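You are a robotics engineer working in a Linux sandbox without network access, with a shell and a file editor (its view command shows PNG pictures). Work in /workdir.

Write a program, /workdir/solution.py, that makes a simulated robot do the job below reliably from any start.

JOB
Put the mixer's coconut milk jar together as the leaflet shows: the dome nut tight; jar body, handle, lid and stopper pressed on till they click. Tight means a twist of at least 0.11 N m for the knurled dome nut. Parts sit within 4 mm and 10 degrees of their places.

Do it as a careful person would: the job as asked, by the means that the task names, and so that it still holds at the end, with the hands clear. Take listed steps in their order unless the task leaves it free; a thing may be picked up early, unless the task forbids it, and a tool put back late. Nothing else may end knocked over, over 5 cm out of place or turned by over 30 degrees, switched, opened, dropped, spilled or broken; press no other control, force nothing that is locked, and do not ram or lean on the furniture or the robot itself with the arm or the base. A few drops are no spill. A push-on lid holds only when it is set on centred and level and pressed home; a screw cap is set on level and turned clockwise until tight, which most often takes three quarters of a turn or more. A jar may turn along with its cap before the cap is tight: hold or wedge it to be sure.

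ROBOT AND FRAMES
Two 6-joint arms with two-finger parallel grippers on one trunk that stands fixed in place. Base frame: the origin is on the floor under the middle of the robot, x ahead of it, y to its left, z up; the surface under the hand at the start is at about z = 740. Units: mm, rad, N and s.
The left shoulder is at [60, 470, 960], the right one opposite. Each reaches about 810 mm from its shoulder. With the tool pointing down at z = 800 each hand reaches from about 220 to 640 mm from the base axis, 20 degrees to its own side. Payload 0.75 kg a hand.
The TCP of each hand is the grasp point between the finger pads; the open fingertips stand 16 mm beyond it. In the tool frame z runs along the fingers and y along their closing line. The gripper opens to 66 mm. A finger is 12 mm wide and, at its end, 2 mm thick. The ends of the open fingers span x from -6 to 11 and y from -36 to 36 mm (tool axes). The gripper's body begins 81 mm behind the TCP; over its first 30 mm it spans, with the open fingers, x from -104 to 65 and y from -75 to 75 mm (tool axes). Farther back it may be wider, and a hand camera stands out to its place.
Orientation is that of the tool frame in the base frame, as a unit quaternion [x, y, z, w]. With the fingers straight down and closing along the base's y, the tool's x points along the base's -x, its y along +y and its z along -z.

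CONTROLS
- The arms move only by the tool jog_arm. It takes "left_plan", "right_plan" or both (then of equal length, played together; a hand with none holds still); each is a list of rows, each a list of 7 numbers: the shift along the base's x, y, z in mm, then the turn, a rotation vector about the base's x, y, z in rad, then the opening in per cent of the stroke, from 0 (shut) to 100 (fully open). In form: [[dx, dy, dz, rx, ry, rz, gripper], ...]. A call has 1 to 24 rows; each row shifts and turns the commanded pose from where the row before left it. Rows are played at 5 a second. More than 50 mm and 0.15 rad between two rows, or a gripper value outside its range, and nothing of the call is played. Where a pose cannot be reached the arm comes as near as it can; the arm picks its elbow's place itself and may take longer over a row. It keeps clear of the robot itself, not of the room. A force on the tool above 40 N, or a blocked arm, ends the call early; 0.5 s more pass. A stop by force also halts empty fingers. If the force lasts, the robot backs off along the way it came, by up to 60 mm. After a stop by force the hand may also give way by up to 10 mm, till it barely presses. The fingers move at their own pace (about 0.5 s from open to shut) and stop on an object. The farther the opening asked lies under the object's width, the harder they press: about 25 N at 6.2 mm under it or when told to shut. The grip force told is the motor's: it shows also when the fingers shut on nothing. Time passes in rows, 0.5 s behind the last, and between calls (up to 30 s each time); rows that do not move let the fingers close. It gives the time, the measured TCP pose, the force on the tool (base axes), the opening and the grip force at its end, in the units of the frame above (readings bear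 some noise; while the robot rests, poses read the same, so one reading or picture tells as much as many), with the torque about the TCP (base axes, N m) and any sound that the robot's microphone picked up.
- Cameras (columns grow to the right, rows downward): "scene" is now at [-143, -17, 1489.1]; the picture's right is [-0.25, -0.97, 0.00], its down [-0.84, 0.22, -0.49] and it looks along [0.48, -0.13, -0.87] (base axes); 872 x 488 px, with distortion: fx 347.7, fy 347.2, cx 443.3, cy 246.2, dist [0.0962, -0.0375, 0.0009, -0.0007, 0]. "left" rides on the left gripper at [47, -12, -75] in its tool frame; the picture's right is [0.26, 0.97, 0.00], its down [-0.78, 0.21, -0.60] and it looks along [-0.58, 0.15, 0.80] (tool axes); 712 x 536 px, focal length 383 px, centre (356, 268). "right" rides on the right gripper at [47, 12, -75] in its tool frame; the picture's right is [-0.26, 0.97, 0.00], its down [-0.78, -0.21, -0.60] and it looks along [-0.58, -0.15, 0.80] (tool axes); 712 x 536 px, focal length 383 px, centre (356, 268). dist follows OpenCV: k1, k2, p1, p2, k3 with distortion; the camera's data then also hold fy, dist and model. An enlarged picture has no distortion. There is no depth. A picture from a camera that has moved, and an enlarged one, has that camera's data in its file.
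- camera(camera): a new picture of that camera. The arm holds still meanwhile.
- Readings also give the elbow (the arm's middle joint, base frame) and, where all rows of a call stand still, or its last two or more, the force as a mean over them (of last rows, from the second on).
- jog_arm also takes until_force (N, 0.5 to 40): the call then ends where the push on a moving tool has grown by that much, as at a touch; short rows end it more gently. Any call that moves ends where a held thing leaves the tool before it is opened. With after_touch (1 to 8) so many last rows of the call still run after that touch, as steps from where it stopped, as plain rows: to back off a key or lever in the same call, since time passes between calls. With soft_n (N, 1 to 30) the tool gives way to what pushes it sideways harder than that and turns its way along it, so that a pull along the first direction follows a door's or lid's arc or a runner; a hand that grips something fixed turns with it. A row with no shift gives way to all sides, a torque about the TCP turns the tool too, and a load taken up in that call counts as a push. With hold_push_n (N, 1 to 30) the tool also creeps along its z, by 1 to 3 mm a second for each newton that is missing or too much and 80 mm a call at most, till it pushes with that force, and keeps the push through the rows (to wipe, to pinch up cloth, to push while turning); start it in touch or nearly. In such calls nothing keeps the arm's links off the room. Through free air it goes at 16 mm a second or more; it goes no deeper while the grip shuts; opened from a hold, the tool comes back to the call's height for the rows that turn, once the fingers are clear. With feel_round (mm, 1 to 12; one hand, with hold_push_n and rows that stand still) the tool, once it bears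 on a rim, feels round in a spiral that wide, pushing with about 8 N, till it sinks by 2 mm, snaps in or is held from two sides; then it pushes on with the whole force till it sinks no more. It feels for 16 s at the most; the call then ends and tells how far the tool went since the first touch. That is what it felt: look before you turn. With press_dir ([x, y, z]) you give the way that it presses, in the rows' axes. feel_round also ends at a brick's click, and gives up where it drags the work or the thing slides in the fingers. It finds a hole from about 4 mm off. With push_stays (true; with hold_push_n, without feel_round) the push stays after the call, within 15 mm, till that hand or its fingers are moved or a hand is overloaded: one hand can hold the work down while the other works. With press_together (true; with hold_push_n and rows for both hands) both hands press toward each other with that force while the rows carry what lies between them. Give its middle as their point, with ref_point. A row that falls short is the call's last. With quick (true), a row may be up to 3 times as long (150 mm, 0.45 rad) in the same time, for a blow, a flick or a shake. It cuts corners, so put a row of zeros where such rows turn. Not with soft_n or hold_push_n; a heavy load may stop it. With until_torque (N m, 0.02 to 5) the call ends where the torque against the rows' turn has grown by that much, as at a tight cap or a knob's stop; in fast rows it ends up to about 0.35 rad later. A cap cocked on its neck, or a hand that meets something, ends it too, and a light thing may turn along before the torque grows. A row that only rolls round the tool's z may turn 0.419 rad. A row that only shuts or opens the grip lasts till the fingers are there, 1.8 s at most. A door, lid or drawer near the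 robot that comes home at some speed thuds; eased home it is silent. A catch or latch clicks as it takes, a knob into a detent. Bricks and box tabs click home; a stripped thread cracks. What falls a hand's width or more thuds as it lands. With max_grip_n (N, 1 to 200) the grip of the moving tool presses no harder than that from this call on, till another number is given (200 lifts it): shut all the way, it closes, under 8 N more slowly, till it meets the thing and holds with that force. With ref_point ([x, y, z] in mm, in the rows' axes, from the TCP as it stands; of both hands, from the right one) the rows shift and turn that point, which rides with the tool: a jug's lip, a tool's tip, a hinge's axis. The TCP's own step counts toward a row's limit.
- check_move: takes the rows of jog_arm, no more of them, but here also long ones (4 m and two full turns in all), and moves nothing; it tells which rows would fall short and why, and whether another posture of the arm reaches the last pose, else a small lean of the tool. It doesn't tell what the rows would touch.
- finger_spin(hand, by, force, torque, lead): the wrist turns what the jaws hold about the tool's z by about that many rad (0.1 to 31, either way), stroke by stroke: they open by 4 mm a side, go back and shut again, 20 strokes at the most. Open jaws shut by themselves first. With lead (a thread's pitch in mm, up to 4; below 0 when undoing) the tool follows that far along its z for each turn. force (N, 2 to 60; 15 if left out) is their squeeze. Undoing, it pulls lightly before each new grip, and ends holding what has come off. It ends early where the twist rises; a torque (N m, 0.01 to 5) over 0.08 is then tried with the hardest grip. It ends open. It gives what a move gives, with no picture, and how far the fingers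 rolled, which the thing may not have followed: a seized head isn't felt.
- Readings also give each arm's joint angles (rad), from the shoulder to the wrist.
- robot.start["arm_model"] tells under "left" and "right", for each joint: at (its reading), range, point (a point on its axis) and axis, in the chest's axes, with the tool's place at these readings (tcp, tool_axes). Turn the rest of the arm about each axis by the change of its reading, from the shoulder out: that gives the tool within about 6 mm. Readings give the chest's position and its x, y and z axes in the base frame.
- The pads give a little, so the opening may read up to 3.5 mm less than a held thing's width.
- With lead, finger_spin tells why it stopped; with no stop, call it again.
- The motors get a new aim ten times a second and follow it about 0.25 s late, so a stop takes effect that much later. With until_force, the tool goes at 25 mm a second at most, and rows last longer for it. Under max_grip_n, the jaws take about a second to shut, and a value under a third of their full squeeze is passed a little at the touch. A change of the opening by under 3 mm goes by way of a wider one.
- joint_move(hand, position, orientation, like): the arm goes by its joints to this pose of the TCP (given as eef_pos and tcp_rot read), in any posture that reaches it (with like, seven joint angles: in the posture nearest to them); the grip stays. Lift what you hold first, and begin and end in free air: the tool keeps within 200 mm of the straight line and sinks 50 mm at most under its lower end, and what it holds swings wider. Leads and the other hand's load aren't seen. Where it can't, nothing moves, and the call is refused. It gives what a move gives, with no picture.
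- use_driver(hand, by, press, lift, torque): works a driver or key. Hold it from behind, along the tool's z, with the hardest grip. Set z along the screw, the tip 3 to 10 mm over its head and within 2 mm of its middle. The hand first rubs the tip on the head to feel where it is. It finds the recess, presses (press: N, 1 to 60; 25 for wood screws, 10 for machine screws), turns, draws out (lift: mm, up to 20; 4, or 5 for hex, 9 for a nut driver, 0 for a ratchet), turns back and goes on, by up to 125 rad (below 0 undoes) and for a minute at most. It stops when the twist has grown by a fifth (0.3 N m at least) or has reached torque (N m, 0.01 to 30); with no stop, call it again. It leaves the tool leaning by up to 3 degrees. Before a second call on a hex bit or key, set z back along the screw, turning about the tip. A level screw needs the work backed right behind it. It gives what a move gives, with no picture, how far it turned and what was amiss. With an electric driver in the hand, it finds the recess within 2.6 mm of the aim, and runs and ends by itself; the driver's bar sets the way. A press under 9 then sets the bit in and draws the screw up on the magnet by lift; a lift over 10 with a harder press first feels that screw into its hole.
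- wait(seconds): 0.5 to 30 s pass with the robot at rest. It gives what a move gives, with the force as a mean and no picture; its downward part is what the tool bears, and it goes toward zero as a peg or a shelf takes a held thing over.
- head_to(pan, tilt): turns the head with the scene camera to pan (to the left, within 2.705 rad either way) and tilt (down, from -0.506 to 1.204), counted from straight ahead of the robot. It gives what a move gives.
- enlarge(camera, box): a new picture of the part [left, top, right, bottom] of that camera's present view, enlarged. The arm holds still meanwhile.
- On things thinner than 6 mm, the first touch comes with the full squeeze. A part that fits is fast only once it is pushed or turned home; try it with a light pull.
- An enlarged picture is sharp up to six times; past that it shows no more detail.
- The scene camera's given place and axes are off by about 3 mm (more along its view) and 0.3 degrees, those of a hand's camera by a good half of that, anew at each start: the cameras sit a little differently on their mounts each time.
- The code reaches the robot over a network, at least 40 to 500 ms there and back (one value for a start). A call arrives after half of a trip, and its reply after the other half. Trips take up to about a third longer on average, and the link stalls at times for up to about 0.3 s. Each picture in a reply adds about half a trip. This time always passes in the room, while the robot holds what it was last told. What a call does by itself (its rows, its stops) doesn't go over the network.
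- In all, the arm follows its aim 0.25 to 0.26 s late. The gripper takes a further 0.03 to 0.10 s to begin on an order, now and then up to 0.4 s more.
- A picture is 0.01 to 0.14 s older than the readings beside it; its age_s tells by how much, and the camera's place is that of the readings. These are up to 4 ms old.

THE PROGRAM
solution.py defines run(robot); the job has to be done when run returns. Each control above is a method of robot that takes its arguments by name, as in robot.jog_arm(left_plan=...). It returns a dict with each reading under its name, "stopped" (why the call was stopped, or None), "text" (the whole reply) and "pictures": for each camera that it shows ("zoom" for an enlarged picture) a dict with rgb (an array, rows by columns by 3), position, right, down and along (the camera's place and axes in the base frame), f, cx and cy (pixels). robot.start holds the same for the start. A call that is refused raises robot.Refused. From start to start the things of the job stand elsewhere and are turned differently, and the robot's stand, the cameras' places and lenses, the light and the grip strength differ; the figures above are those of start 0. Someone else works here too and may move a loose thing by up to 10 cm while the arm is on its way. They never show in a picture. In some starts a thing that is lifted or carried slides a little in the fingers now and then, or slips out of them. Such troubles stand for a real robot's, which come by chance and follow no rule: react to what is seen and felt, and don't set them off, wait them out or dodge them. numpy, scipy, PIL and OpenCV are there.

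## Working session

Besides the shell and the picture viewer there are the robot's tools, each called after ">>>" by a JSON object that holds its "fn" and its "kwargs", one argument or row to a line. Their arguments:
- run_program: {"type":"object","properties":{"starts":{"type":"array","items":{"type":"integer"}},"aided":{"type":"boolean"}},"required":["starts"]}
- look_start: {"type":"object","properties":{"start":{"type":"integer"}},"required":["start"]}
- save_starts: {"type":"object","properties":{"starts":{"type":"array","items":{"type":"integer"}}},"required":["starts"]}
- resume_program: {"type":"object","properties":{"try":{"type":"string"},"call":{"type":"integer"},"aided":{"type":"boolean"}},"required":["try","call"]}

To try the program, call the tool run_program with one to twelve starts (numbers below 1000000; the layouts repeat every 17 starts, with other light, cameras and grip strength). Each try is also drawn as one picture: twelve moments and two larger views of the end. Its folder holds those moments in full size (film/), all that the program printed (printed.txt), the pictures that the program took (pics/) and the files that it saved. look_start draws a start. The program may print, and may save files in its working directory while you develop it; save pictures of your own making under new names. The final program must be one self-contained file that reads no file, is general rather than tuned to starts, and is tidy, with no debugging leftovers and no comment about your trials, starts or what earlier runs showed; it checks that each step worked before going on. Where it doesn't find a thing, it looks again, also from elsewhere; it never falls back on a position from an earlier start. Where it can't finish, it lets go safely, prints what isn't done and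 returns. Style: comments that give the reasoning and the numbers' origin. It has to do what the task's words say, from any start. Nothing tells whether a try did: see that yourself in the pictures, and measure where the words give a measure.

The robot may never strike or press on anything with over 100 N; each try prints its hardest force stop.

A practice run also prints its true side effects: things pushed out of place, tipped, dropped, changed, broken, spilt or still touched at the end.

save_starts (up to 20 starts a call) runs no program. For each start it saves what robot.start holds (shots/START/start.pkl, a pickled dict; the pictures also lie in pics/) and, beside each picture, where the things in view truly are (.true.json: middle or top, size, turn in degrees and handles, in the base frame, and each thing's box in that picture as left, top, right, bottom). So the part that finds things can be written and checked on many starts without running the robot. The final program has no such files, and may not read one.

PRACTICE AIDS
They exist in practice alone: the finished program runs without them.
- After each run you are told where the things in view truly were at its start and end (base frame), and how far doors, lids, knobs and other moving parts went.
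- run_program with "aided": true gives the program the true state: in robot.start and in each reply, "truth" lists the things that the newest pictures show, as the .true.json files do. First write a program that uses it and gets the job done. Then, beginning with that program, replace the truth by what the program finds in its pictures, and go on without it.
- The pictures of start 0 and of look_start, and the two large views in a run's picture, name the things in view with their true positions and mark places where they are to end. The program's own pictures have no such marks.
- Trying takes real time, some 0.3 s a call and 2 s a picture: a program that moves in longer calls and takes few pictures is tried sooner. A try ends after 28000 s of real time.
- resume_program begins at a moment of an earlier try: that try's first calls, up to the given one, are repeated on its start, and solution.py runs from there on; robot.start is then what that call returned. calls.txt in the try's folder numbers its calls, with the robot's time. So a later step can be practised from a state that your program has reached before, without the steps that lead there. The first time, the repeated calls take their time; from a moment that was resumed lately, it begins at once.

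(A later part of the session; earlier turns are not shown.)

```bash
cd /workdir/dev; cat s60_plan.py
```

```text
# ---------------------------------------------------------------------------
# Planning: which hand takes a part how, where there is room, and by which way.
# ---------------------------------------------------------------------------
def shell(xs, ys, zs, spacing=10.0):
    """Points on the faces of a box."""
    lines = [np.linspace(low, high, int((high - low) / spacing) + 2) for low, high in (xs, ys, zs)]
    grid = np.stack(np.meshgrid(*lines), axis=-1).reshape(-1, 3)
    return grid[np.any((grid == grid.min(axis=0)) | (grid == grid.max(axis=0)), axis=1)]


def finger_points():
    """Points round one shut finger, from its sections (z, least x, greatest x, thickness)."""
    sections = np.array([(-81, -28, 31, 29), (-52, -28, 31, 29), (-42, -23, 22, 28), (-20, -15, 17, 19), (16.7, -2, 9, 1)])
    rings = []
    for z in (16.7, 13, 9, 5, 0, -6, -13, -20, -28, -36, -44, -52, -61, -71):
        low, high, thickness = (np.interp(z, sections[:, 0], sections[:, k]) for k in (1, 2, 3))
        ring_ = shell((low, high), (0.07 * max(-z, 0), thickness), (z - 99, z + 99), 5.0 if z > -10 else 9.0)
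        rings.append(np.unique(ring_[np.abs(ring_[:, 2] - z) < 98][:, :2], axis=0) @ np.eye(2, 3) + EZ * z)
    return np.vstack(rings)


HAND_POINTS = np.vstack([shell(*spans, spacing) for spans, spacing in zip(HAND_BOXES, (10, 14, 14, 10, 18))])
FINGER_POINTS = finger_points()
HEAD = np.array([-143.0, 0.0, 1490.0])
TOOL_DOWN = np.diag([-1.0, 1.0, -1.0])


def hand_shape(opening):
    """Points on the hand, and the room that each needs: the farther from the fingertips, the less sure its place."""
    finger_ = FINGER_POINTS + EY * opening / 2
    points = np.vstack([finger_, finger_ * [1, -1, 1], HAND_POINTS])
    return points, np.minimum(0.5 + 0.07 * (PAD[2] - points[:, 2]), 9.0)


class Room:
    """Some of the scene's things, as obstacles."""
    AMPLE = 30.0

    def __init__(self, scene, without=()):
        self.scene = scene
        clouds = [part.cloud()[part.materials != WOOD] for part in scene.known() if part not in without]
        self.points = np.vstack(clouds + [np.zeros((1, 3))])
        self.tree = cKDTree(self.points)

    def distance(self, points):
        return np.minimum(self.tree.query(points, distance_upper_bound=self.AMPLE)[0], self.AMPLE)

    def clearance(self, tool, shape):
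        """The room to spare between the obstacles and a shape that rides with the tool, and under it."""
        points, margins = apply(tool, shape[0]), shape[1]
        return np.min(self.distance(points) - margins), np.min(points[:, 2] - self.scene.ground(points) - margins)

    def rise_to_clear(self, cloud):
        """How far something must go straight up to be above all that stands in it or within 12 mm of it."""
        def cells(points):
            return tuple(np.clip((points[:, :2] + [0, 900]) // 4, 0, 449).astype(int).T)

        heights = np.full((450, 450), TABLE_Z, np.float32)
        np.maximum.at(heights, cells(self.points), self.points[:, 2])
        return float(np.max(cv2.dilate(heights, np.ones((7, 7)))[cells(cloud)] - cloud[:, 2]))


class Grips:
    """All the ways to take one part: tool poses in its frame, each with the width held and a cost."""

    def __init__(self, name):
        # fitting_costs is what a grip costs besides, if the part is to be fitted with it.
        self.poses, self.widths, self.fitting_costs = [], [], []
        round_ = np.arange(0, 360, 15) * DEG
        if name in ("bush", "spacer", "nut", "lid", "stopper"):
            height, width, bite = {"bush": (4.5, 25, 4), "spacer": (4.5, 18.7, 4), "nut": (8, 24.6, 5.5),
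                                   "lid": (22, 37.6, 7), "stopper": (24, 19.6, 5.5)}[name]
            for angle in round_:
                # The nut is turned by rolling the tool, so it belongs on the tool's axis.
                self._add(EZ * height, heading(angle), width, bite, ahead=0.5 if name == "nut" else PAD[0])
            for sign in (1, -1) if name == "stopper" else ():
                # A stopper that lies has its knob under its flange.
                self._add(EZ * 12.5, sign * EY, 38, 6, fitting_cost=np.inf)
        elif "beater" in name:
            four = name.startswith("four")
            for angle in (45, 135, 225, 315) if four else (90, 270):
                self._add(EZ * 4.5, heading(angle * DEG), 25 if four else 18.5, 4, range(-20, 21, 10) if four else range(-40, 41, 10))
        elif name == "handle":
            # Only a grip right over the peg guides it well enough. One on its side is taken across its bar, or along its peg.
            for sign in (1, -1):
                self._add((9, 0, 79), sign * EY, 19.6, 5)
                self._add((43.3, 0, 50), sign * EY, 21.2, 7, fitting_cost=np.inf)
                self._add((6, 0, 70.2), sign * EZ, 31.5, 5, fitting_cost=np.inf)
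                for height in (30, 46):
                    self._add((43.3, 0, height), sign * EX, 15.5, 6, fitting_cost=np.inf)
        else:
            # Rings too wide for the gripper are pinched by their wall.
            radius, height, width, bite, flare = {"foot": (51, 39.5, 7.5, 6.5, 0), "gasket": (42.7, 5.5, 7, 2.5, 0),
                                                  "sleeve": (35.6, 90, 3.2, 10, 0), "body": (57, 96, 3, 11, 0.131)}[name]
            for k, sign in np.ndindex(24, 2):
                out = heading(round_[k])
                closing = (-1) ** sign * unit(out - flare * EZ)
                self._add(radius * out + EZ * height, closing, width, bite, range(-50, 51, 10))
                # A tube that has fallen over is taken aslant, at either end. Only a short bite then fits its curved wall.
                for z, leans in ((4, (130, 145, 215, 230)), (height + 5, (-50, 50))) if name in ("sleeve", "body") and k % 2 else ():
                    self._add((radius + flare * (z - height)) * out + EZ * z, closing, width, 6, leans, fitting_cost=np.inf)
        self.poses, self.widths, self.fitting_costs = np.array(self.poses), np.array(self.widths), np.array(self.fitting_costs)
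        # What the hand's camera cannot see of a part, it cannot steer.
        points = Part(name).points[::20]
        seen = np.array([apply(inv(grip @ MOUNTS["right"]), points) for grip in self.poses])
        self.costs = 8 * np.mean(seen[..., 1] < -0.68 * seen[..., 2], axis=1)
        if name in ("nut", "gasket"):
            # A leaning fingertip would meet the foot's wall before the gasket is inside it.
            self.fitting_costs[-self.poses[:, 2, 2] < np.cos((15 if name == "gasket" else 5) * DEG)] = np.inf
        elif name == "handle":
            # From straight above its tilt does not show.
            eyes_x = (self.poses @ MOUNTS["right"])[:, 0, 3]
            self.fitting_costs += 4.0 * (np.abs(eyes_x - 22) < 45)

    def _add(self, contact, closing, width, bite, leans=range(-170, 171, 10), ahead=PAD[0], fitting_cost=0.0):
        """Grips that close along one line through the contact, with the fingertips bite mm beyond it."""
        down = unit(closing * closing[2] - EZ) if abs(closing[2]) < 1 else EX
        upright = np.c_[np.cross(closing, down), closing, down]
        for R in turns(closing, np.array(leans) * DEG) @ upright:
            self.poses.append(pose(contact - R @ [ahead, 0, PAD[2] - bite], R))
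            self.widths.append(width)
            self.fitting_costs.append(fitting_cost)


GRIPS = {name: Grips(name) for name in SHAPES if name not in FURNITURE}
# How much wider than a part the fingers stand to take it, and to let it go.
TAKING, RELEASING = 18.0, 8.0


class Move:
    """A plan to take a part from one pose to another with one grip. It ends at a goal (final), in the air or on the table."""

    def __init__(self, arm, part, index, start, goal, lift, drop, final, in_air):
        self.arm, self.part, self.index, self.start, self.goal = arm, part, index, start, goal
        self.lift, self.drop, self.final, self.in_air = lift, drop, final, in_air
        grips = GRIPS[part.name]
        self.grip, self.width = grips.poses[index], grips.widths[index]
        self.opening, self.release = self.width + TAKING, self.width + RELEASING


class Planner:
    """Finds the cheapest chain of moves that brings a part to one of some goal poses.

    Where no grip suits both ends, because the part lies on its side or only the
    other arm reaches it, the chain leads over rests on the table or from hand to hand.
    """
    MOVE_COST = 7.0

    def __init__(self, scene, arms, part):
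        self.scene, self.arms, self.part, self.grips = scene, arms, part, GRIPS[part.name]
        group = scene.group(part)
        self.room = Room(scene, without=group)
        self.own = np.vstack([apply(inv(part.world()) @ p.world(), p.points) for p in group])
        self.own_tree = cKDTree(self.own)
        self.shapes = {width + gap: hand_shape(width + gap) for width in set(self.grips.widths) for gap in (0, RELEASING, TAKING)}
        self.fouled, self.checked = {}, {}
        self.holder = next((arm for arm in arms if arm.hold is not None and arm.hold.part is part), None)
        if self.holder:
            # What counts now is how the part has come to sit in the fingers.
            self.grips, index = deepcopy(self.grips), self.holder.hold.index
            self.grips.poses[index], self.fouled[index] = inv(part.world()) @ self.holder.tool, False

    def rise(self, T):
        """How far above a pose the part is free to move sideways."""
        return max(self.room.rise_to_clear(apply(T, self.own)), 12) + 14

    def posture_costs(self, poses, rise, lean_scale):
        """For poses that differ by turn and place only: the cost of each arm and grip, obstacles aside."""
        costs = np.full((len(poses), len(self.arms), len(self.grips.poses)), np.inf, np.float32)
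        tools = poses[0] @ self.grips.poses
        lean = np.arccos(np.clip(-tools[:, 2, 2], -1, 1))
        points, margins = self.shapes[max(self.shapes)]
        lowest = (tools[:, 2, :3] @ points.T - margins).min(axis=1) + tools[:, 2, 3]
        ground = min(apply(poses[0], self.own)[:, 2].min(), self.scene.ground(poses[0, :3, 3]))
        usable = np.flatnonzero((lean < 95 * DEG) & (lowest > ground - 2))
        tools = poses[:, None] @ self.grips.poses[usable]
        above = tools + rise * np.outer(np.eye(4)[2], np.eye(4)[3])
        for k, arm in enumerate(self.arms):
            costs[:, k, usable] = (np.maximum(awkwardness(inverse(arm.side, tools)), 0.7 * awkwardness(inverse(arm.side, above)))
                                   + (lean[usable] / lean_scale) ** 2 + self.grips.costs[usable])
        return costs

    def crowding(self, T, index, gap=TAKING):
        """What it costs that things are near a hand which comes down to this grip; inf if it would touch."""
        grip, width = self.grips.poses[index], self.grips.widths[index]
        shape = self.shapes[width + gap]
        if index not in self.fouled:
            points, margins = self.shapes[width + TAKING]
            self.fouled[index] = np.min(self.own_tree.query(apply(grip, points), distance_upper_bound=10)[0] - 0.5 * margins) < 1
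        tool = T @ grip
        key = ((tool[:3] * [20, 20, 20, 1] + 0.01).round().astype(int).tobytes(), width + gap)
        if key not in self.checked and not self.fouled[index]:
            spare, over_ground = self.room.clearance(tool, shape)
            # The open hand comes and goes along its fingers; the shut one lifts and lowers the part.
            for other, on_way in ((backed(tool, 14), shape), (backed(tool, 30), shape), (shifted(tool, EZ * 22), self.shapes[width])):
                spare = min(spare, self.room.clearance(other, on_way)[0]) if spare > 0 else spare
            # A part that is in hand has to go somewhere, even if a fingertip then touches the table.
            sunk = over_ground < (-3 if self.holder and self.holder.hold.index == index else -0.3)
            self.checked[key] = np.inf if spare <= 0 or sunk else (max(8 - spare, 0) / 4) ** 2
        return np.inf if self.fouled[index] else self.checked[key]

    def rests(self):
        """For each way up that the part can be set down: its poses at some roomy sites, turned every way."""
        families = []
        for up in SET_DOWN.get(self.part.name, [EZ]):
            R = turn_between(up, EZ)
            middle, cloud = R @ self.part.middle, self.own @ R.T
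            lying, chosen = pose([-middle[0], -middle[1], -cloud[:, 2].min()], R), []
            radii, low = np.linalg.norm((cloud - middle)[:, :2], axis=1), cloud[:, 2] < cloud[:, 2].min() + BOARD_TOP
            sites, spare = free_sites(self.scene, radii.max(), radii[low].max(), self.scene.group(self.part))
            far = np.max([np.linalg.norm((sites - shoulder(side))[:, :2], axis=1) for side in (1, -1)], axis=0)
            # First some sites that both arms reach, then those with the most room.
            for costs, count in ((0.5 * far - np.minimum(spare, 35), 8), (0.1 * far - np.minimum(spare, 60), 20)):
                for site in sites[np.argsort(costs)]:
                    if len(chosen) < count and all(norm(site - other) > 45 for other in chosen):
                        chosen.append(site)
            if chosen:
                families.append(np.array([pose(site, yaw) @ lying for site in chosen for yaw in turns(EZ, np.arange(12) * 30 * DEG)]))
        return families

    def way_down(self):
        """The Move that sets the held part down at the rest that is easiest to reach."""
        k, index = self.arms.index(self.holder), self.holder.hold.index
        options = [option for family in self.rests() for option in zip(self.posture_costs(family, 30, 26 * DEG)[:, k, index], family)]
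        for cost, T in sorted(options, key=lambda option: option[0]):
            if np.isfinite(cost) and np.isfinite(self.crowding(T, index)):
                return Move(self.holder, self.part, index, None, T, 0, self.rise(T), True, False)
        raise Setback("there is no place to set the %s down" % self.part.name)

    def starts(self):
        """The part's pose. A round one may be taken to lie any way about its axis: one with its y level, or any if it stands."""
        T = self.part.world()
        if self.part.period or self.part.rides_with is not None:
            return [T]
        spins = np.arange(12) * 30 * DEG if T[2, 2] < -0.9 else [0]
        return [T @ pose(R=rot(EZ * (np.arctan2(T[2, 1], T[2, 0]) + spin))) for spin in spins]

    def handovers(self):
        """The handle alone has room for two hands: poses in the air, and for each the grips' costs and the arm that gives.

        One hand holds its bar from the side and the other takes its top from
        above. Both lean in by 45 degrees, which keeps them 30 mm apart or more.
        """
        along, on_bar = self.grips.poses[:, 2, 2], np.isin(self.grips.widths, (15.5, 21.2))
        giving, taking = on_bar & (along > -0.2) & (along < 0.6), np.isfinite(self.grips.fitting_costs) & (along < -0.9)
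        for k, arm in enumerate(self.arms if self.part.name == "handle" else []):
            for R in rot(-EX * arm.side * 45 * DEG) @ turns(EZ, np.arange(4) * 90 * DEG):
                T = pose([380, 0, 970] - R @ self.part.middle, R)
                costs = self.posture_costs(T[None], 30, 45 * DEG)[0]
                costs[k, ~giving] = costs[1 - k, ~taking] = np.inf
                yield T, np.where(costs < 4, costs, np.inf), k

    def plan(self, goals, goal_costs=0.0, fitting=True):
        """The Moves of the cheapest chain, and its cost. fitting is false where the goals are on the table."""
        starts = self.starts()
        poses, first = np.array(starts + list(goals)), len(starts)
        ends = len(poses)
        costs = np.concatenate([self.posture_costs(T[None], self.rise(T), 26 * DEG) for T in starts]
                               + [self.posture_costs(poses[first:], self.rise(poses[first]), (20 if fitting else 26) * DEG)])
        costs[first:] += self.grips.fitting_costs if fitting else 0
        costs[costs > 25] = np.inf
        values, givers = np.r_[np.full(first, np.inf), np.ones(ends - first) * goal_costs], {}
        for node, index in zip(*np.nonzero(np.isfinite(costs).any(axis=1))):
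            costs[node, :, index] += self.crowding(poses[node], index, TAKING if node < first else RELEASING)
        if self.holder:
            costs[0] = np.inf
            costs[0, self.arms.index(self.holder), self.holder.hold.index] = 0
        chain, cost = self._cheapest(costs, values, first, givers)
        if cost > 2 * self.MOVE_COST + np.min(values):
            for T, in_air, giver in self.handovers():
                givers[len(poses)] = giver
                poses, costs = np.concatenate([poses, [T]]), np.concatenate([costs, [in_air]])
            for family in self.rests():
                poses, costs = np.concatenate([poses, family]), np.concatenate([costs, self.posture_costs(family, 30, 26 * DEG)])
            values, done = np.r_[values, np.full(len(poses) - ends, np.inf)], set()
            # Obstacles at the rests are costly to check, so that is done only for the chain that is ahead.
            while True:
                chain, cost = self._cheapest(costs, values, first, givers)
                unchecked = {(node, index) for a, _, index, b in chain for node in (a, b) if node >= ends} - done
                if not unchecked:
                    break
                for node, index in unchecked:
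                    crowding = self.crowding(poses[node], index)
                    costs[slice(None) if self.fouled[index] else node, :, index] += crowding
                done |= unchecked
        if not chain:
            raise Setback("no hand has a way to bring the %s to its place" % self.part.name)
        return [Move(self.arms[k], self.part, index, poses[a], poses[b], self.rise(poses[a]), self.rise(poses[b]), b < ends, b in givers)
                for a, k, index, b in chain], cost

    def _cheapest(self, costs, values, starts, givers):
        """Work back from the goals, a move at a time; gives (from, arm, grip, to) for each move from one of the first poses."""
        rounds, best = [], ([], np.inf)
        for _ in range(5):
            if best[1] < (len(rounds) + 1) * self.MOVE_COST:
                break
            landing = costs + values[:, None, None].astype(np.float32)
            for node, k in givers.items():
                landing[node, 1 - k] = np.inf
            taking = costs + landing.min(axis=0)
            for node, k in givers.items():
                taking[node, k] = np.inf
            rounds.append((taking.reshape(len(costs), -1).argmin(axis=1), landing.argmin(axis=0)))
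            values = taking.min(axis=(1, 2)) + self.MOVE_COST
            node = values[:starts].argmin()
            if values[node] < best[1]:
                chain, cost = [], values[node]
                for holds, targets in rounds[::-1]:
                    k, index = divmod(holds[node], costs.shape[2])
                    chain.append((node, k, index, targets[k, index]))
                    node = targets[k, index]
                best = (chain, cost)
        return best


def plan_route(scene, arm, goal):
    """Joint angles, row by row, to a goal posture: as low as leaves the hand and its load 20 mm of room."""
    load = scene.group(arm.hold.part) if arm.hold else []
    room, (points, margins) = Room(scene, without=load), hand_shape(arm.width)
    for part in load:
        cloud = apply(inv(arm.tool), part.cloud()[::len(part.points) // 400 + 1])
        points, margins = np.vstack([points, cloud]), np.r_[margins, np.full(len(cloud), 2.0)]

    def spare(q):
        return np.array(room.clearance(forward(arm.side, q + arm.error[:6]), (points, margins)))

    ends = [arm.q, goal]
    heights, spares = [forward(arm.side, q)[2, 3] for q in ends], [spare(q) for q in ends]
    best = (-np.inf, None)
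    for level in min(heights) + np.array([0, 20, 45, 75, 110, 150, 200, 260]):
        corners = [ends[0]] + [raised(arm.side, q, level - z) for q, z in zip(ends, heights)] + [ends[1]]
        legs = [arm.swing(a, b) for a, b in zip(corners, corners[1:])]
        path = np.array([arm.q] + [q for leg in legs for q in leg])
        fine = np.array([a + (b - a) * share for a, b in zip(path, path[1:]) for share in (0.33, 0.67, 1)])
        # Near its ends a way cannot have more room than they have.
        places = np.array([forward(arm.side, q)[:3, 3] for q in fine])
        needed = np.min([s - 4 + 0.15 * np.linalg.norm(places - forward(arm.side, q)[:3, 3], axis=1, keepdims=True)
                         for q, s in zip(ends, spares)], axis=0)
        worst = np.min([spare(q) for q in fine] - np.minimum(needed, 20))
        if worst > best[0] + 1:
            best = (worst, path[1:])
        if worst >= 0:
            break
    if best[0] < -14:
        raise Setback("there is no free way for the %s arm" % arm.name)
    return best[1]


def free_sites(scene, radius, base, without):
    """Places on the table or a board where a thing with these radii would stand flat, with the room left round it at each."""
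    grid = np.stack(np.meshgrid(np.arange(scene.edge + base + 25, 620, 12.0), np.arange(-480, 330, 12.0), 0.0), axis=-1).reshape(-1, 3)
    rim = grid[:, None] + (base + 10) * turns(EZ, np.arange(24) * 15 * DEG)[:, :, 0]
    grid[:, 2] = scene.ground(grid)
    flat = np.all(scene.ground(rim) == grid[:, 2:], axis=1)
    spare = cKDTree(Room(scene, without).points[:, :2]).query(grid[:, :2])[0] - radius
    keep = flat & (spare > 10)
    return grid[keep], spare[keep]


def best_posture(scene, arms, tools_for, costs, opening, spare):
    """Of the tool poses that tools_for gives for each arm, the cheapest with room to spare; as (arm, joint angles)."""
    room, shape, options = Room(scene), hand_shape(opening), []
    for arm in arms:
        tools = tools_for(arm)
        qs = inverse(arm.side, tools)
        sums = costs + awkwardness(qs) + 0.1 * np.abs(qs - arm.q).sum(axis=1) + 2 * (1 + tools[:, 2, 2])
        options += [option for option in zip(sums, [arm] * len(qs), qs, tools) if np.isfinite(option[0])]
    for _, arm, q, tool in sorted(options, key=lambda option: option[0]):
        if min(room.clearance(tool, shape)) > spare:
            return arm, q
    raise Setback("no free hand can get there")


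def viewpoint(scene, arms, target, distance, without=()):
    """An arm and a posture from which its camera sees a point, and from another side than the head does."""
    sights = (turns(EZ, np.arange(12) * 30 * DEG)[:, None] @ turns(EY, np.array([15, 30, 45]) * DEG) @ -EZ).reshape(-1, 3)
    room, cameras, costs = Room(scene, without), [], []
    for sight in sights:
        hidden = np.mean(room.distance(target - np.outer(np.arange(30, distance, 10), sight)) < 15)
        for roll in turns(EZ, np.arange(12) * 30 * DEG):
            # The target is put 8 degrees above the picture's middle, clear of the fingers.
            cameras.append(pose(target - distance * sight, turn_between(EZ, sight) @ roll @ rot(-EX * 8 * DEG)))
            costs.append(20 * hidden + 2 * max(sight @ unit(target - HEAD), 0.6))
    return best_posture(scene, arms, lambda arm: np.array(cameras) @ inv(arm.mount), np.array(costs), STROKE, 20)


def upright_over(scene, arms, point, opening):
    """An arm and a posture with the fingertips at a point and level. The more a hand leans, the less surely it pushes straight down."""
    leans = np.tile(np.arange(-30, 31, 10), 24)
    Rs = turns(EZ, np.repeat(np.arange(24) * 15 * DEG, 7)) @ turns(EY, leans * DEG) @ TOOL_DOWN
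    tools = np.array([pose(point - R @ PAD, R) for R in Rs])
    return best_posture(scene, arms, lambda arm: tools, (leans / 8) ** 2, opening, 8)
```

```bash
cd /workdir/dev; cat s42_parts.py s50_arm.py s55_link.py
```

```text
# ---------------------------------------------------------------------------
# The parts, each in its own frame: z up as it sits in the jar, origin in the
# middle of its underside. All sizes were measured in the cameras' pictures.
# ---------------------------------------------------------------------------
def beater(arms):
    """A hub with a square hole, and wire loops that point at the hole's sides."""
    hub = ring(STEEL, 3.8, 9.25, 0, 8)
    hub.crease[[0, 3]] = False
    loop = [(8.2, -3.1)] + [(24.1 + 4.2 * np.cos(a), 4.2 * np.sin(a)) for a in np.linspace(-90, 90, 5) * DEG] + [(8.2, 3.1)]
    wires = []
    for k in range(arms):
        corners = np.c_[loop, np.full(len(loop), 4.0)] @ rot(EZ * 2 * np.pi * k / arms).T
        wires += [wire(STEEL, a, b, 1.5) for a, b in zip(corners, corners[1:])]
    return [hub] + wires


def peg(at, radius):
    return Lathe(BROWN, [(0, 12), (8.3, 12), (8.3, 19), (radius, 19), (radius, 27), (0, 27)], at)


PEGS = {"bush": (-75, -100), "spacer": (-75, -35), "four-armed beater": (55, -100), "two-armed beater": (55, -20)}
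BOARD_TOP, PEG_SHOULDER = 12.0, 19.0
SHAPES = {
    "foot": [Lathe(BLUE, [(0, 0), (51.8, 0), (54.7, 30), (54.7, 46), (48.7, 46), (47.2, 44.5), (47.2, 30), (0, 30)]),
             ring(STEEL, 0, 37, 30, 30.8), ring(STEEL, 0, 10.6, 30.8, 33.5),
             box(STEEL, (-3.4, 3.4), (-3.4, 3.4), (33.5, 66.3)),
             Lathe(STEEL, [(0, 66.3), (2.9, 66.3), (2.9, 77), (1.9, 78), (0, 78)])]
    + [box(BLUE, (48, 66), (-7.7, 7.7), (12.6, 29.3), 2, k * np.pi / 2) for k in range(4)],
    "bush": [Lathe(BLACK, [(6.3, 0), (12, 0), (12.5, 0.5), (12.5, 8.5), (12, 9), (6.3, 9), (5.8, 8.5), (5.8, 0.5)])],
    "four-armed beater": beater(4),
    "spacer": [ring(BRASS, 5.4, 9.35, 0, 8)],
    "two-armed beater": beater(2),
    "nut": [Lathe(STEEL, [(0, 12), (3.9, 12), (3.9, 0), (11.8, 0), (11.8, 1.5), (12.4, 1.5), (12.4, 13.7), (12.1, 13.7),
                          (11, 18), (6, 19.4), (0, 20)])],
    "gasket": [ring(RED, 39.2, 46.2, 0, 8)],
    "sleeve": [ring(WHITE, 34, 37.2, 88.4, 98), ring(STEEL, 35.5, 36.5, 9.6, 88.4), ring(WHITE, 34, 37.2, 0, 9.6)],
    "body": [Lathe(STEEL, [(43.4, 0), (45.8, 0), (59.3, 103.8), (58.3, 105), (57, 105)]),
             box(BLUE, (56, 65), (-10.7, 10.7), (66.1, 85.7), 0.5), box(BLUE, (75.8, 79.3), (-10.7, 10.7), (66.1, 85.7), 0.5),
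             box(BLUE, (60, 79.3), (-10.7, -7.3), (66.1, 85.7), 0.5), box(BLUE, (60, 79.3), (7.3, 10.7), (66.1, 85.7), 0.5)],
    "handle": [box(BLUE, (35.7, 51.2), (-10.6, 10.6), (7, 86), 4.4), box(WHITE, (34, 52), (-10.7, 10.7), (0, 7.7), 2),
               box(BLUE, (0, 45), (-9.8, 9.8), (72.4, 86), 3.6), box(BLUE, (1, 11), (-7.1, 7.1), (54.5, 73.6), 0.5)],
    "lid": [Lathe(WHITE, [(13.3, 0), (55, 0), (55, 8.7), (61, 8.7), (61, 11.8), (18.8, 12.8), (13.3, 12.8)]),
            ring(BLUE, 13.3, 18.8, 12.8, 30)],
    "stopper": [Lathe(WHITE, [(0, 0), (11, 0), (13, 2.5), (13, 10.4), (19, 10.4), (19, 14), (17, 16.2), (9.8, 16.2),
                              (9.8, 30.5), (8.3, 32), (0, 32)])],
    "small board": [box(WOOD, (-120, 120), (-150, 150), (0, BOARD_TOP), 2.7)]
    + [peg(at, 2.8 if "beater" in name else 4) for name, at in PEGS.items()],
    "large board": [box(WOOD, (-135, 135), (-150, 150), (0, BOARD_TOP), 2.7),
                    box(BROWN, (44.6, 70.6), (-97.9, -72.9), (BOARD_TOP, 96), 0.5)],
    "leaflet": [Hull(WHITE, [(x, y + d, z) for x in (-210, 210) for y, z in ((0, 0), (122, 265)) for d in (0, 1)])],
}
FURNITURE = ("large board", "small board", "leaflet")
# The turn about z after which a part looks the same; the others are round.
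PERIODS = {"foot": np.pi / 2, "four-armed beater": np.pi / 2, "two-armed beater": np.pi,
           "body": 2 * np.pi, "handle": 2 * np.pi, **dict.fromkeys(FURNITURE, 2 * np.pi)}
# Besides upright, a part can rest on these faces of its hull: the direction in it that then points up.
RESTS = {"bush": [EX], "spacer": [EX], "nut": [EX, -EZ], "sleeve": [EX], "body": [(0, 1, 0.13), -EZ],
         "lid": [-EZ, (0.4, 0, -0.92)], "stopper": [(0.86, 0, -0.51), (0.79, 0, 0.61), -EZ],
         "handle": [EY, -EY, (0.86, 0, 0.51), -EX, -EZ]}
# Those of its rests on which a part is steady enough to be set down for a new grip.
SET_DOWN = {"nut": [EZ, EX], "stopper": [EZ, (0.79, 0, 0.61), (0.86, 0, -0.51)], "handle": [EY, -EY, (0.86, 0, 0.51)],
            "sleeve": [EZ, EX], "body": [EZ, (0, 1, 0.13), (0, -1, 0.13)]}


def finger(side):
    """One finger in the tool frame, shut: a wedge-shaped blade and the boss it hangs from."""
    blade = [(x, y, 16.7) for x in (8.6, -1.7) for y in (0, 0.5)]
    blade += [(-28.6, 7.3, -60), (22, 4.7, -45), (-20, 28, -60), (20.5, 28.7, -45)]
    boss = [(19.3 + 11.7 * np.cos(a), y, -55 + 11.7 * np.sin(a)) for a in np.arange(0, 121, 30) * DEG for y in (7, 25)]
    boss += [(x, y, -75) for x in (31, -5) for y in (9, 25)]
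    return [Hull(FINGER, np.array(corners) * [1, side, 1]) for corners in (blade, boss)]


FINGERS = {side: finger(side) for side in (1, -1)}
# The rail, motor, bracket, camera and wrist in the tool frame, measured in the head camera's pictures.
HAND_BOXES = (((-20, 22), (-75, 75), (-104, -81)), ((-44, 20), (-22, 22), (-137, -104)), ((-118, -44), (-27, 27), (-146, -104)),
              ((22, 65), (-26, 26), (-98, -72)), ((-36, 36), (-36, 36), (-228, -137)))


class Part(Thing):
    """A thing on the table, with a cloud of surface points and the covariance of its pose."""

    def __init__(self, name):
        super().__init__(name, SHAPES[name])
        surfaces = [solid.surface(8 if solid.radius > 100 else 3) for solid in self.solids]
        self.points, self.normals = (np.vstack(column) for column in zip(*surfaces))
        self.materials = np.concatenate([np.full(len(p), s.material) for s, (p, _) in zip(self.solids, surfaces)])
        self.middle = (self.points.min(axis=0) + self.points.max(axis=0)) / 2
        self.radius = float(np.linalg.norm(self.points - self.middle, axis=1).max())
        self.period = PERIODS.get(name, 0)
        self.ups = [EZ] + [unit(up) for up in RESTS.get(name, [])]
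        # refuted are places where it seemed to be from afar, but was not.
        self.spread, self.refuted = None, []
        # With fewer of its edges agreeing than this it is not there. The nut's knurl mirrors the ground.
        self.least_share = 0.2 if name == "nut" else 0.35

    def centre(self):
        return apply(self.world(), self.middle)

    def cloud(self):
        return apply(self.world(), self.points)


# ---------------------------------------------------------------------------
# An arm: where its hand truly is, and how to get it somewhere despite friction.
# ---------------------------------------------------------------------------
STROKE = 66.0
# The middle of the fingertips, in the tool frame.
PAD = np.array([3.0, 0.0, 16.7])
# Each joint is a spring (N mm/rad) between its command and its link. Gravity
# pulls it past the command, by so many rad for each mm of the hand's lever, and
# it only starts once the command leads by its lost motion, which grows with
# that lever, too. All were fitted to moves between random postures.
STIFFNESS = np.array([43, 265, 227, 10.4, 37, 10.4]) * 1e3
SAG = np.array([0, 40, 28, 90, 70, 0]) * 1e-6
LOST_MOTION, LOST_MOTION_PER_MM = np.array([4, 2, 9, 2.5, 2, 5.5]) * 1e-3, np.array([0, 25, 0, 0, 0, 0]) * 1e-6
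# The hand camera's nominal place and axes in the tool frame, from the robot's description.
MOUNTS = {name: pose((47.2, 12.5 * s, -75), Rotation.from_matrix(
    [[-0.2563 * s, -0.7758, -0.5765], [0.9666, -0.206 * s, -0.1526 * s], [0, -0.5964, 0.8027]]).as_matrix())
    for name, s in SIDE.items()}


class Arm:
    # The reading's error has a lasting part, as if each joint were misread, and
    # a passing part that belongs to one posture. Pictures tell about both.
    LASTING = np.diag(np.array([0.015, 0.015, 0.015, 0.045, 0.045, 0.045]) ** 2)
    PASSING = spread(2.0, 0.6)

    def __init__(self, link, name):
        self.link, self.name, self.side = link, name, SIDE[name]
        self.camera, self.mount = Thing(name + " camera", []), MOUNTS[name]
        self.fingers = [Thing("finger", FINGERS[side], rides_with=self.camera) for side in (1, -1)]
        self.housing = Thing("hand", [box(FINGER, *spans) for spans in HAND_BOXES], inv(self.mount), self.camera)
        self.forearm = Thing("forearm", [box(FINGER, (-22, 22), (-22, 22), (-FOREARM, 20))])
        self.error = np.zeros(12)
        self.error_spread = block_diag(self.LASTING, self.PASSING)
        self.command, self.bias = None, np.zeros(6)
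        # hold is the Move under way while the hand holds a part.
        self.opening, self.hold, self.q = STROKE, None, None

    def take_readings(self, reply):
        q = np.array(reply[self.name + "_joint angles"])[[0, 1, 3, 4, 5, 6]]
        # The position is told more finely than the joint angles are.
        q[:3] += np.linalg.lstsq(jacobian(self.side, q)[:3, :3],
                                 reply[self.name + "_eef_pos"] - forward(self.side, q)[:3, 3], rcond=0.02)[0]
        if self.q is not None:
            kept = np.exp(-np.abs(q - self.q).sum() / 3)
            fade = np.diag(np.r_[np.ones(6), np.full(6, kept)])
            self.error = fade @ self.error
            self.error_spread = fade @ self.error_spread @ fade + block_diag(np.zeros((6, 6)), (1 - kept ** 2) * self.PASSING)
        self.q, self.width = q, reply[self.name + "_grip_width"]
        self.force, self.torque = np.array(reply[self.name + "_contact_force"]), np.array(reply[self.name + "_wrist_torque"])
        self.update()

    def update(self):
        T, axes, points = chain(self.side, self.q + self.error[:6])
        self.tool, along = moved(T, self.error[6:]), self.side * axes[3]
        self.camera.pose = self.tool @ self.mount
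        self.forearm.pose = pose(points[3], np.c_[np.cross(axes[2], along), axes[2], along])
        for side, finger_ in zip((1, -1), self.fingers):
            finger_.pose = inv(self.mount) @ pose(EY * side * self.width / 2)

    def solids(self):
        return self.fingers + [self.housing, self.forearm]

    def calibrate(self, data):
        """The camera sits a little off its nominal place: the open finger blades in a picture tell by how much."""
        camera = Thing("mount", [], self.mount)
        blades = [Thing("blade", FINGERS[side][:1], pose(EY * side * self.width / 2)) for side in (1, -1)]
        fit([Picture(data, camera)], blades, blades, {camera: (self.mount, spread(1.5, 0.12))}, (20, 12, 7, 4, 3))
        self.mount = camera.pose
        self.update()

    def camera_prior(self):
        H = self._sensitivity()
        return self.camera.pose, H @ self.error_spread @ H.T + spread(0.2, 0.1)

    def _sensitivity(self):
        return lever(self.tool[:3, :3] @ self.mount[:3, 3]) @ np.c_[jacobian(self.side, self.q), np.eye(6)]

    def learn(self, prior, covariance):
        """Take over the camera pose that a fit from this prior has left, as a Kalman filter would."""
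        gain = self.error_spread @ self._sensitivity().T @ np.linalg.inv(prior[1])
        seen = self.camera.pose
        self.error = self.error + gain @ step_between(prior[0], seen)
        self.error_spread = self.error_spread - gain @ (prior[1] - covariance) @ gain.T
        self.error[6:] = step_between(forward(self.side, self.q + self.error[:6]), seen @ inv(self.mount))
        self.update()

    def joints_for(self, tool):
        q = inverse(self.side, within_reach(self.side, moved(tool, -self.error[6:]))) - self.error[:6]
        if not np.all((q > JOINT_LOW) & (q < JOINT_HIGH)):
            raise Setback("the %s arm cannot reach that far" % self.name)
        return q

    def command_for(self, q, way=0.0, push=(0, 0, 0)):
        """The pose to command so that the joints stand at q, on the verge of turning this way, and push so."""
        T, axes, points = chain(self.side, q)
        levers = np.sum(np.cross(T[:3, 3] - 110 * T[:3, 2] - points, -EZ) * axes, axis=1)
        strain = np.sum(np.cross(apply(T, PAD) - points, push) * axes, axis=1) / STIFFNESS
        lead = np.clip(way + strain / 0.002, -1, 1) * (LOST_MOTION + LOST_MOTION_PER_MM * np.abs(levers))
        return forward(self.side, q - SAG * levers + self.bias + lead + strain)

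    def anchor(self):
        """Rows only shift the commanded pose, which cannot be read. A joint move sets it to a known one."""
        self.bias = np.zeros(6)
        command = self.command_for(self.q)
        self.link.call("joint_move", hand=self.name, position=command[:3, 3].tolist(), like=np.insert(self.q, 2, 0).tolist(),
                       orientation=Rotation.from_matrix(command[:3, :3]).as_quat().tolist())
        self.command = command

    def play(self, commands):
        """Lead the commanded pose through these, a row for each or more where the robot's limits ask for it."""
        rows, before = [], self.command
        for command in commands:
            step = step_between(before, command)
            rolling = norm(command[:3, 2] - before[:3, 2]) + norm(step[:3]) < 1e-6
            count = int(max(norm(step[:3]) / 49, norm(step[3:]) / (0.41 if rolling else 0.148))) + 1
            rows += [step / count] * count
            before = command
        for first in range(0, len(rows), 24):
            plan = [row.tolist() + [100 * self.opening / STROKE] for row in rows[first:first + 24]]
            reply = self.link.call("jog_arm", **{self.name + "_plan": plan})
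            if reply["stopped"] or "out of reach" in reply["text"]:
                self.anchor()
                raise Setback("the %s arm was stopped: %s" % (self.name, reply["stopped"] or "out of reach"))
        self.command = before

    def follow(self, path, free=True, push=(0, 0, 0)):
        """Go through these joint angles. Joints that have nowhere to go are held amid their lost motion.

        Half of what a move through free air misses by is made up in the next.
        """
        q, way, commands = self.q, np.zeros(6), []
        for goal in path:
            q, way = goal, np.clip(way + (goal - q) / 0.002, -1, 1)
            commands.append(self.command_for(goal, way, push))
        self.play(commands)
        if free:
            self.bias += 0.5 * np.clip(q - self.q, -0.015, 0.015) * (np.abs(way) > 0.7)

    def line(self, goal, pace=40.0, free=True):
        """Go straight to a pose, by at most pace mm a row."""
        step = step_between(self.tool, goal)
        count = int(max(norm(step[:3]) / pace, norm(step[3:]) / 0.12)) + 1
        self.follow([self.joints_for(moved(self.tool, step * (k + 1) / count)) for k in range(count)], free)

    def nudge(self, point, shift, roll):
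        """Move a point that rides with the tool sideways by a millimetre or two, and roll the tool.

        The wrist joints alone do it: they have hardly any lost motion.
        """
        J = jacobian(self.side, self.q + self.error[:6], point)
        step = np.linalg.solve(np.vstack([J[:2, 3:], self.tool[:3, 2] @ J[3:, 3:]]), np.r_[shift[:2], roll])
        self.follow([self.q + np.r_[0, 0, 0, step]])

    def press(self, way, start, force):
        """Bear on what the hand touches, from one force to another by 2 N a row."""
        forces = np.linspace(start, force, int(abs(force - start) / 2) + 2)[1:]
        self.play([self.command_for(self.q, push=way * f) for f in forces])

    def roll(self, *stations, force=0.0):
        """Turn the last joint alone through these angles, while bearing down; tells the twist against it at the end."""
        stations = (self.q[5], *stations)
        angles = [angle for a, b in zip(stations, stations[1:]) for angle in np.linspace(a, b, int(abs(b - a) / 0.4) + 2)]
        # Over rows that stand still the reading is a mean.
        self.follow([np.r_[self.q[:5], angle] for angle in angles + angles[-1:] * 3], free=False, push=-EZ * force)
        return -self.torque @ self.tool[:3, 2]

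    def grip(self, opening):
        self.opening = opening
        self.play([self.command_for(self.q)])

    def swing(self, start, end):
        """Joint angles from start to end, one set for each row. All joints turn evenly, so none meets a limit."""
        along = [forward(self.side, start + (end - start) * share) for share in np.linspace(0, 1, 9)]
        steps = np.array([step_between(a, b) for a, b in zip(along, along[1:])])
        count = int(8 * max(np.linalg.norm(steps[:, :3], axis=1).max() / 42, np.linalg.norm(steps[:, 3:], axis=1).max() / 0.135)) + 1
        if np.abs(end - start).max() < 1e-6:
            return []
        # The first and last rows are half as long, to start and stop gently.
        return [start + (end - start) * min((k + 0.5) / count, 1) for k in range(count + 1)]


class Link:
    """The robot: passes calls on, keeps both arms' readings fresh and fetches pictures."""

    def __init__(self, robot):
        self.robot = robot
        self.arms = [Arm(self, name) for name in SIDE]
        for arm in self.arms:
            arm.take_readings(robot.start)
            arm.calibrate(robot.start["pictures"][arm.name])
        self.lenses = {arm.name: self._lens(robot.start["pictures"][arm.name]) for arm in self.arms}
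        self.head = Thing("scene camera", [])
        # +1 for each catch that was heard to take, -1 for each that came loose.
        self.catches = []
        for arm in self.arms:
            arm.anchor()

    @staticmethod
    def _lens(data):
        return {"f": data["f"], "centre": np.array([data["cx"], data["cy"]]), "dist": data.get("dist", (0, 0)),
                "size": np.array(data["rgb"].shape[1::-1])}

    def call(self, control, **arguments):
        try:
            reply = getattr(self.robot, control)(**arguments)
        except self.robot.Refused as refusal:
            raise Setback("the robot refused a call: %s" % refusal)
        heard = str(reply.get("heard"))
        self.catches += [1] * (heard.count("snap") + heard.count("click")) + [-1] * heard.count("pop")
        if "left_eef_pos" in reply:
            for arm in self.arms:
                arm.take_readings(reply)
        return reply

    def turn_head(self, pan, tilt):
        self.call("head_to", pan=pan, tilt=tilt)
        data = self.call("camera", camera="scene")["pictures"]["scene"]
        self.lenses["scene"], self.head.pose = self._lens(data), camera_pose(data)

    def _pixels(self, name, camera, points):
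        lens, X = self.lenses[name], apply(inv(camera.pose), points)
        flat = X[:, :2] / np.maximum(X[:, 2:], 10)
        r2 = np.minimum(np.sum(flat ** 2, axis=1, keepdims=True), 1.5)
        pixels = lens["f"] * flat * (1 + lens["dist"][0] * r2 + lens["dist"][1] * r2 ** 2) + lens["centre"]
        return np.clip(pixels, 0, lens["size"])

    def _enlarged(self, name, middle, zoom):
        size = self.lenses[name]["size"]
        half = size / (2 * np.clip(zoom, 1, 6))
        middle = np.clip(middle, half, size - half)
        corners = [int(round(v)) for v in np.r_[middle - half, middle + half]]
        return self.call("enlarge", camera=name, box=corners)["pictures"]["zoom"]

    def picture(self, arm):
        return Picture(self.call("camera", camera=arm.name)["pictures"][arm.name], arm.camera)

    def close_up(self, arm, points):
        """An enlarged picture that just shows the points: from an arm's camera, or else from the head."""
        name, camera = ("scene", self.head) if arm is None else (arm.name, arm.camera)
        pixels = self._pixels(name, camera, points)
        low, high = pixels.min(axis=0), pixels.max(axis=0)
        return Picture(self._enlarged(name, (low + high) / 2, (self.lenses[name]["size"] / (high - low + 1)).min()), camera)

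    def mosaic(self, points, grid):
        """One large picture of the points from the head, pieced together from a grid of enlarged ones."""
        pixels = self._pixels("scene", self.head, points)
        low, cell = pixels.min(axis=0), np.ptp(pixels, axis=0) / grid
        zoom = (self.lenses["scene"]["size"] / (1.08 * cell)).min()
        tiles = [self._enlarged("scene", low + cell * (np.array(index) + 0.5), zoom) for index in np.ndindex(*grid)]
        return Picture(stitched(tiles), self.head)


def stitched(tiles):
    """Enlarged pictures share one viewpoint and have no distortion, so they differ by scale and shift only."""
    f = min(tile["f"] for tile in tiles)
    corners = [(np.array([(0, 0), tile["rgb"].shape[1::-1]]) - [tile["cx"], tile["cy"]]) * f / tile["f"] for tile in tiles]
    centre = -np.min(corners, axis=(0, 1))
    width, height = (np.max(corners, axis=(0, 1)) + centre).astype(int)
    rgb = np.zeros((height, width, 3), np.uint8)
    for tile, (corner, _) in zip(tiles, corners):
        scale = f / tile["f"]
        warp = np.c_[np.eye(2) * scale, corner + centre + 0.5 * (scale - 1)]
        layer = cv2.warpAffine(tile["rgb"], warp, (width, height), flags=cv2.INTER_CUBIC, borderMode=cv2.BORDER_REPLICATE)
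        covered = cv2.warpAffine(np.ones(tile["rgb"].shape[:2], np.uint8), warp, (width, height), flags=cv2.INTER_NEAREST)
        rgb[covered > 0] = layer[covered > 0]
    return {"rgb": rgb, "f": f, "cx": centre[0], "cy": centre[1]}
```

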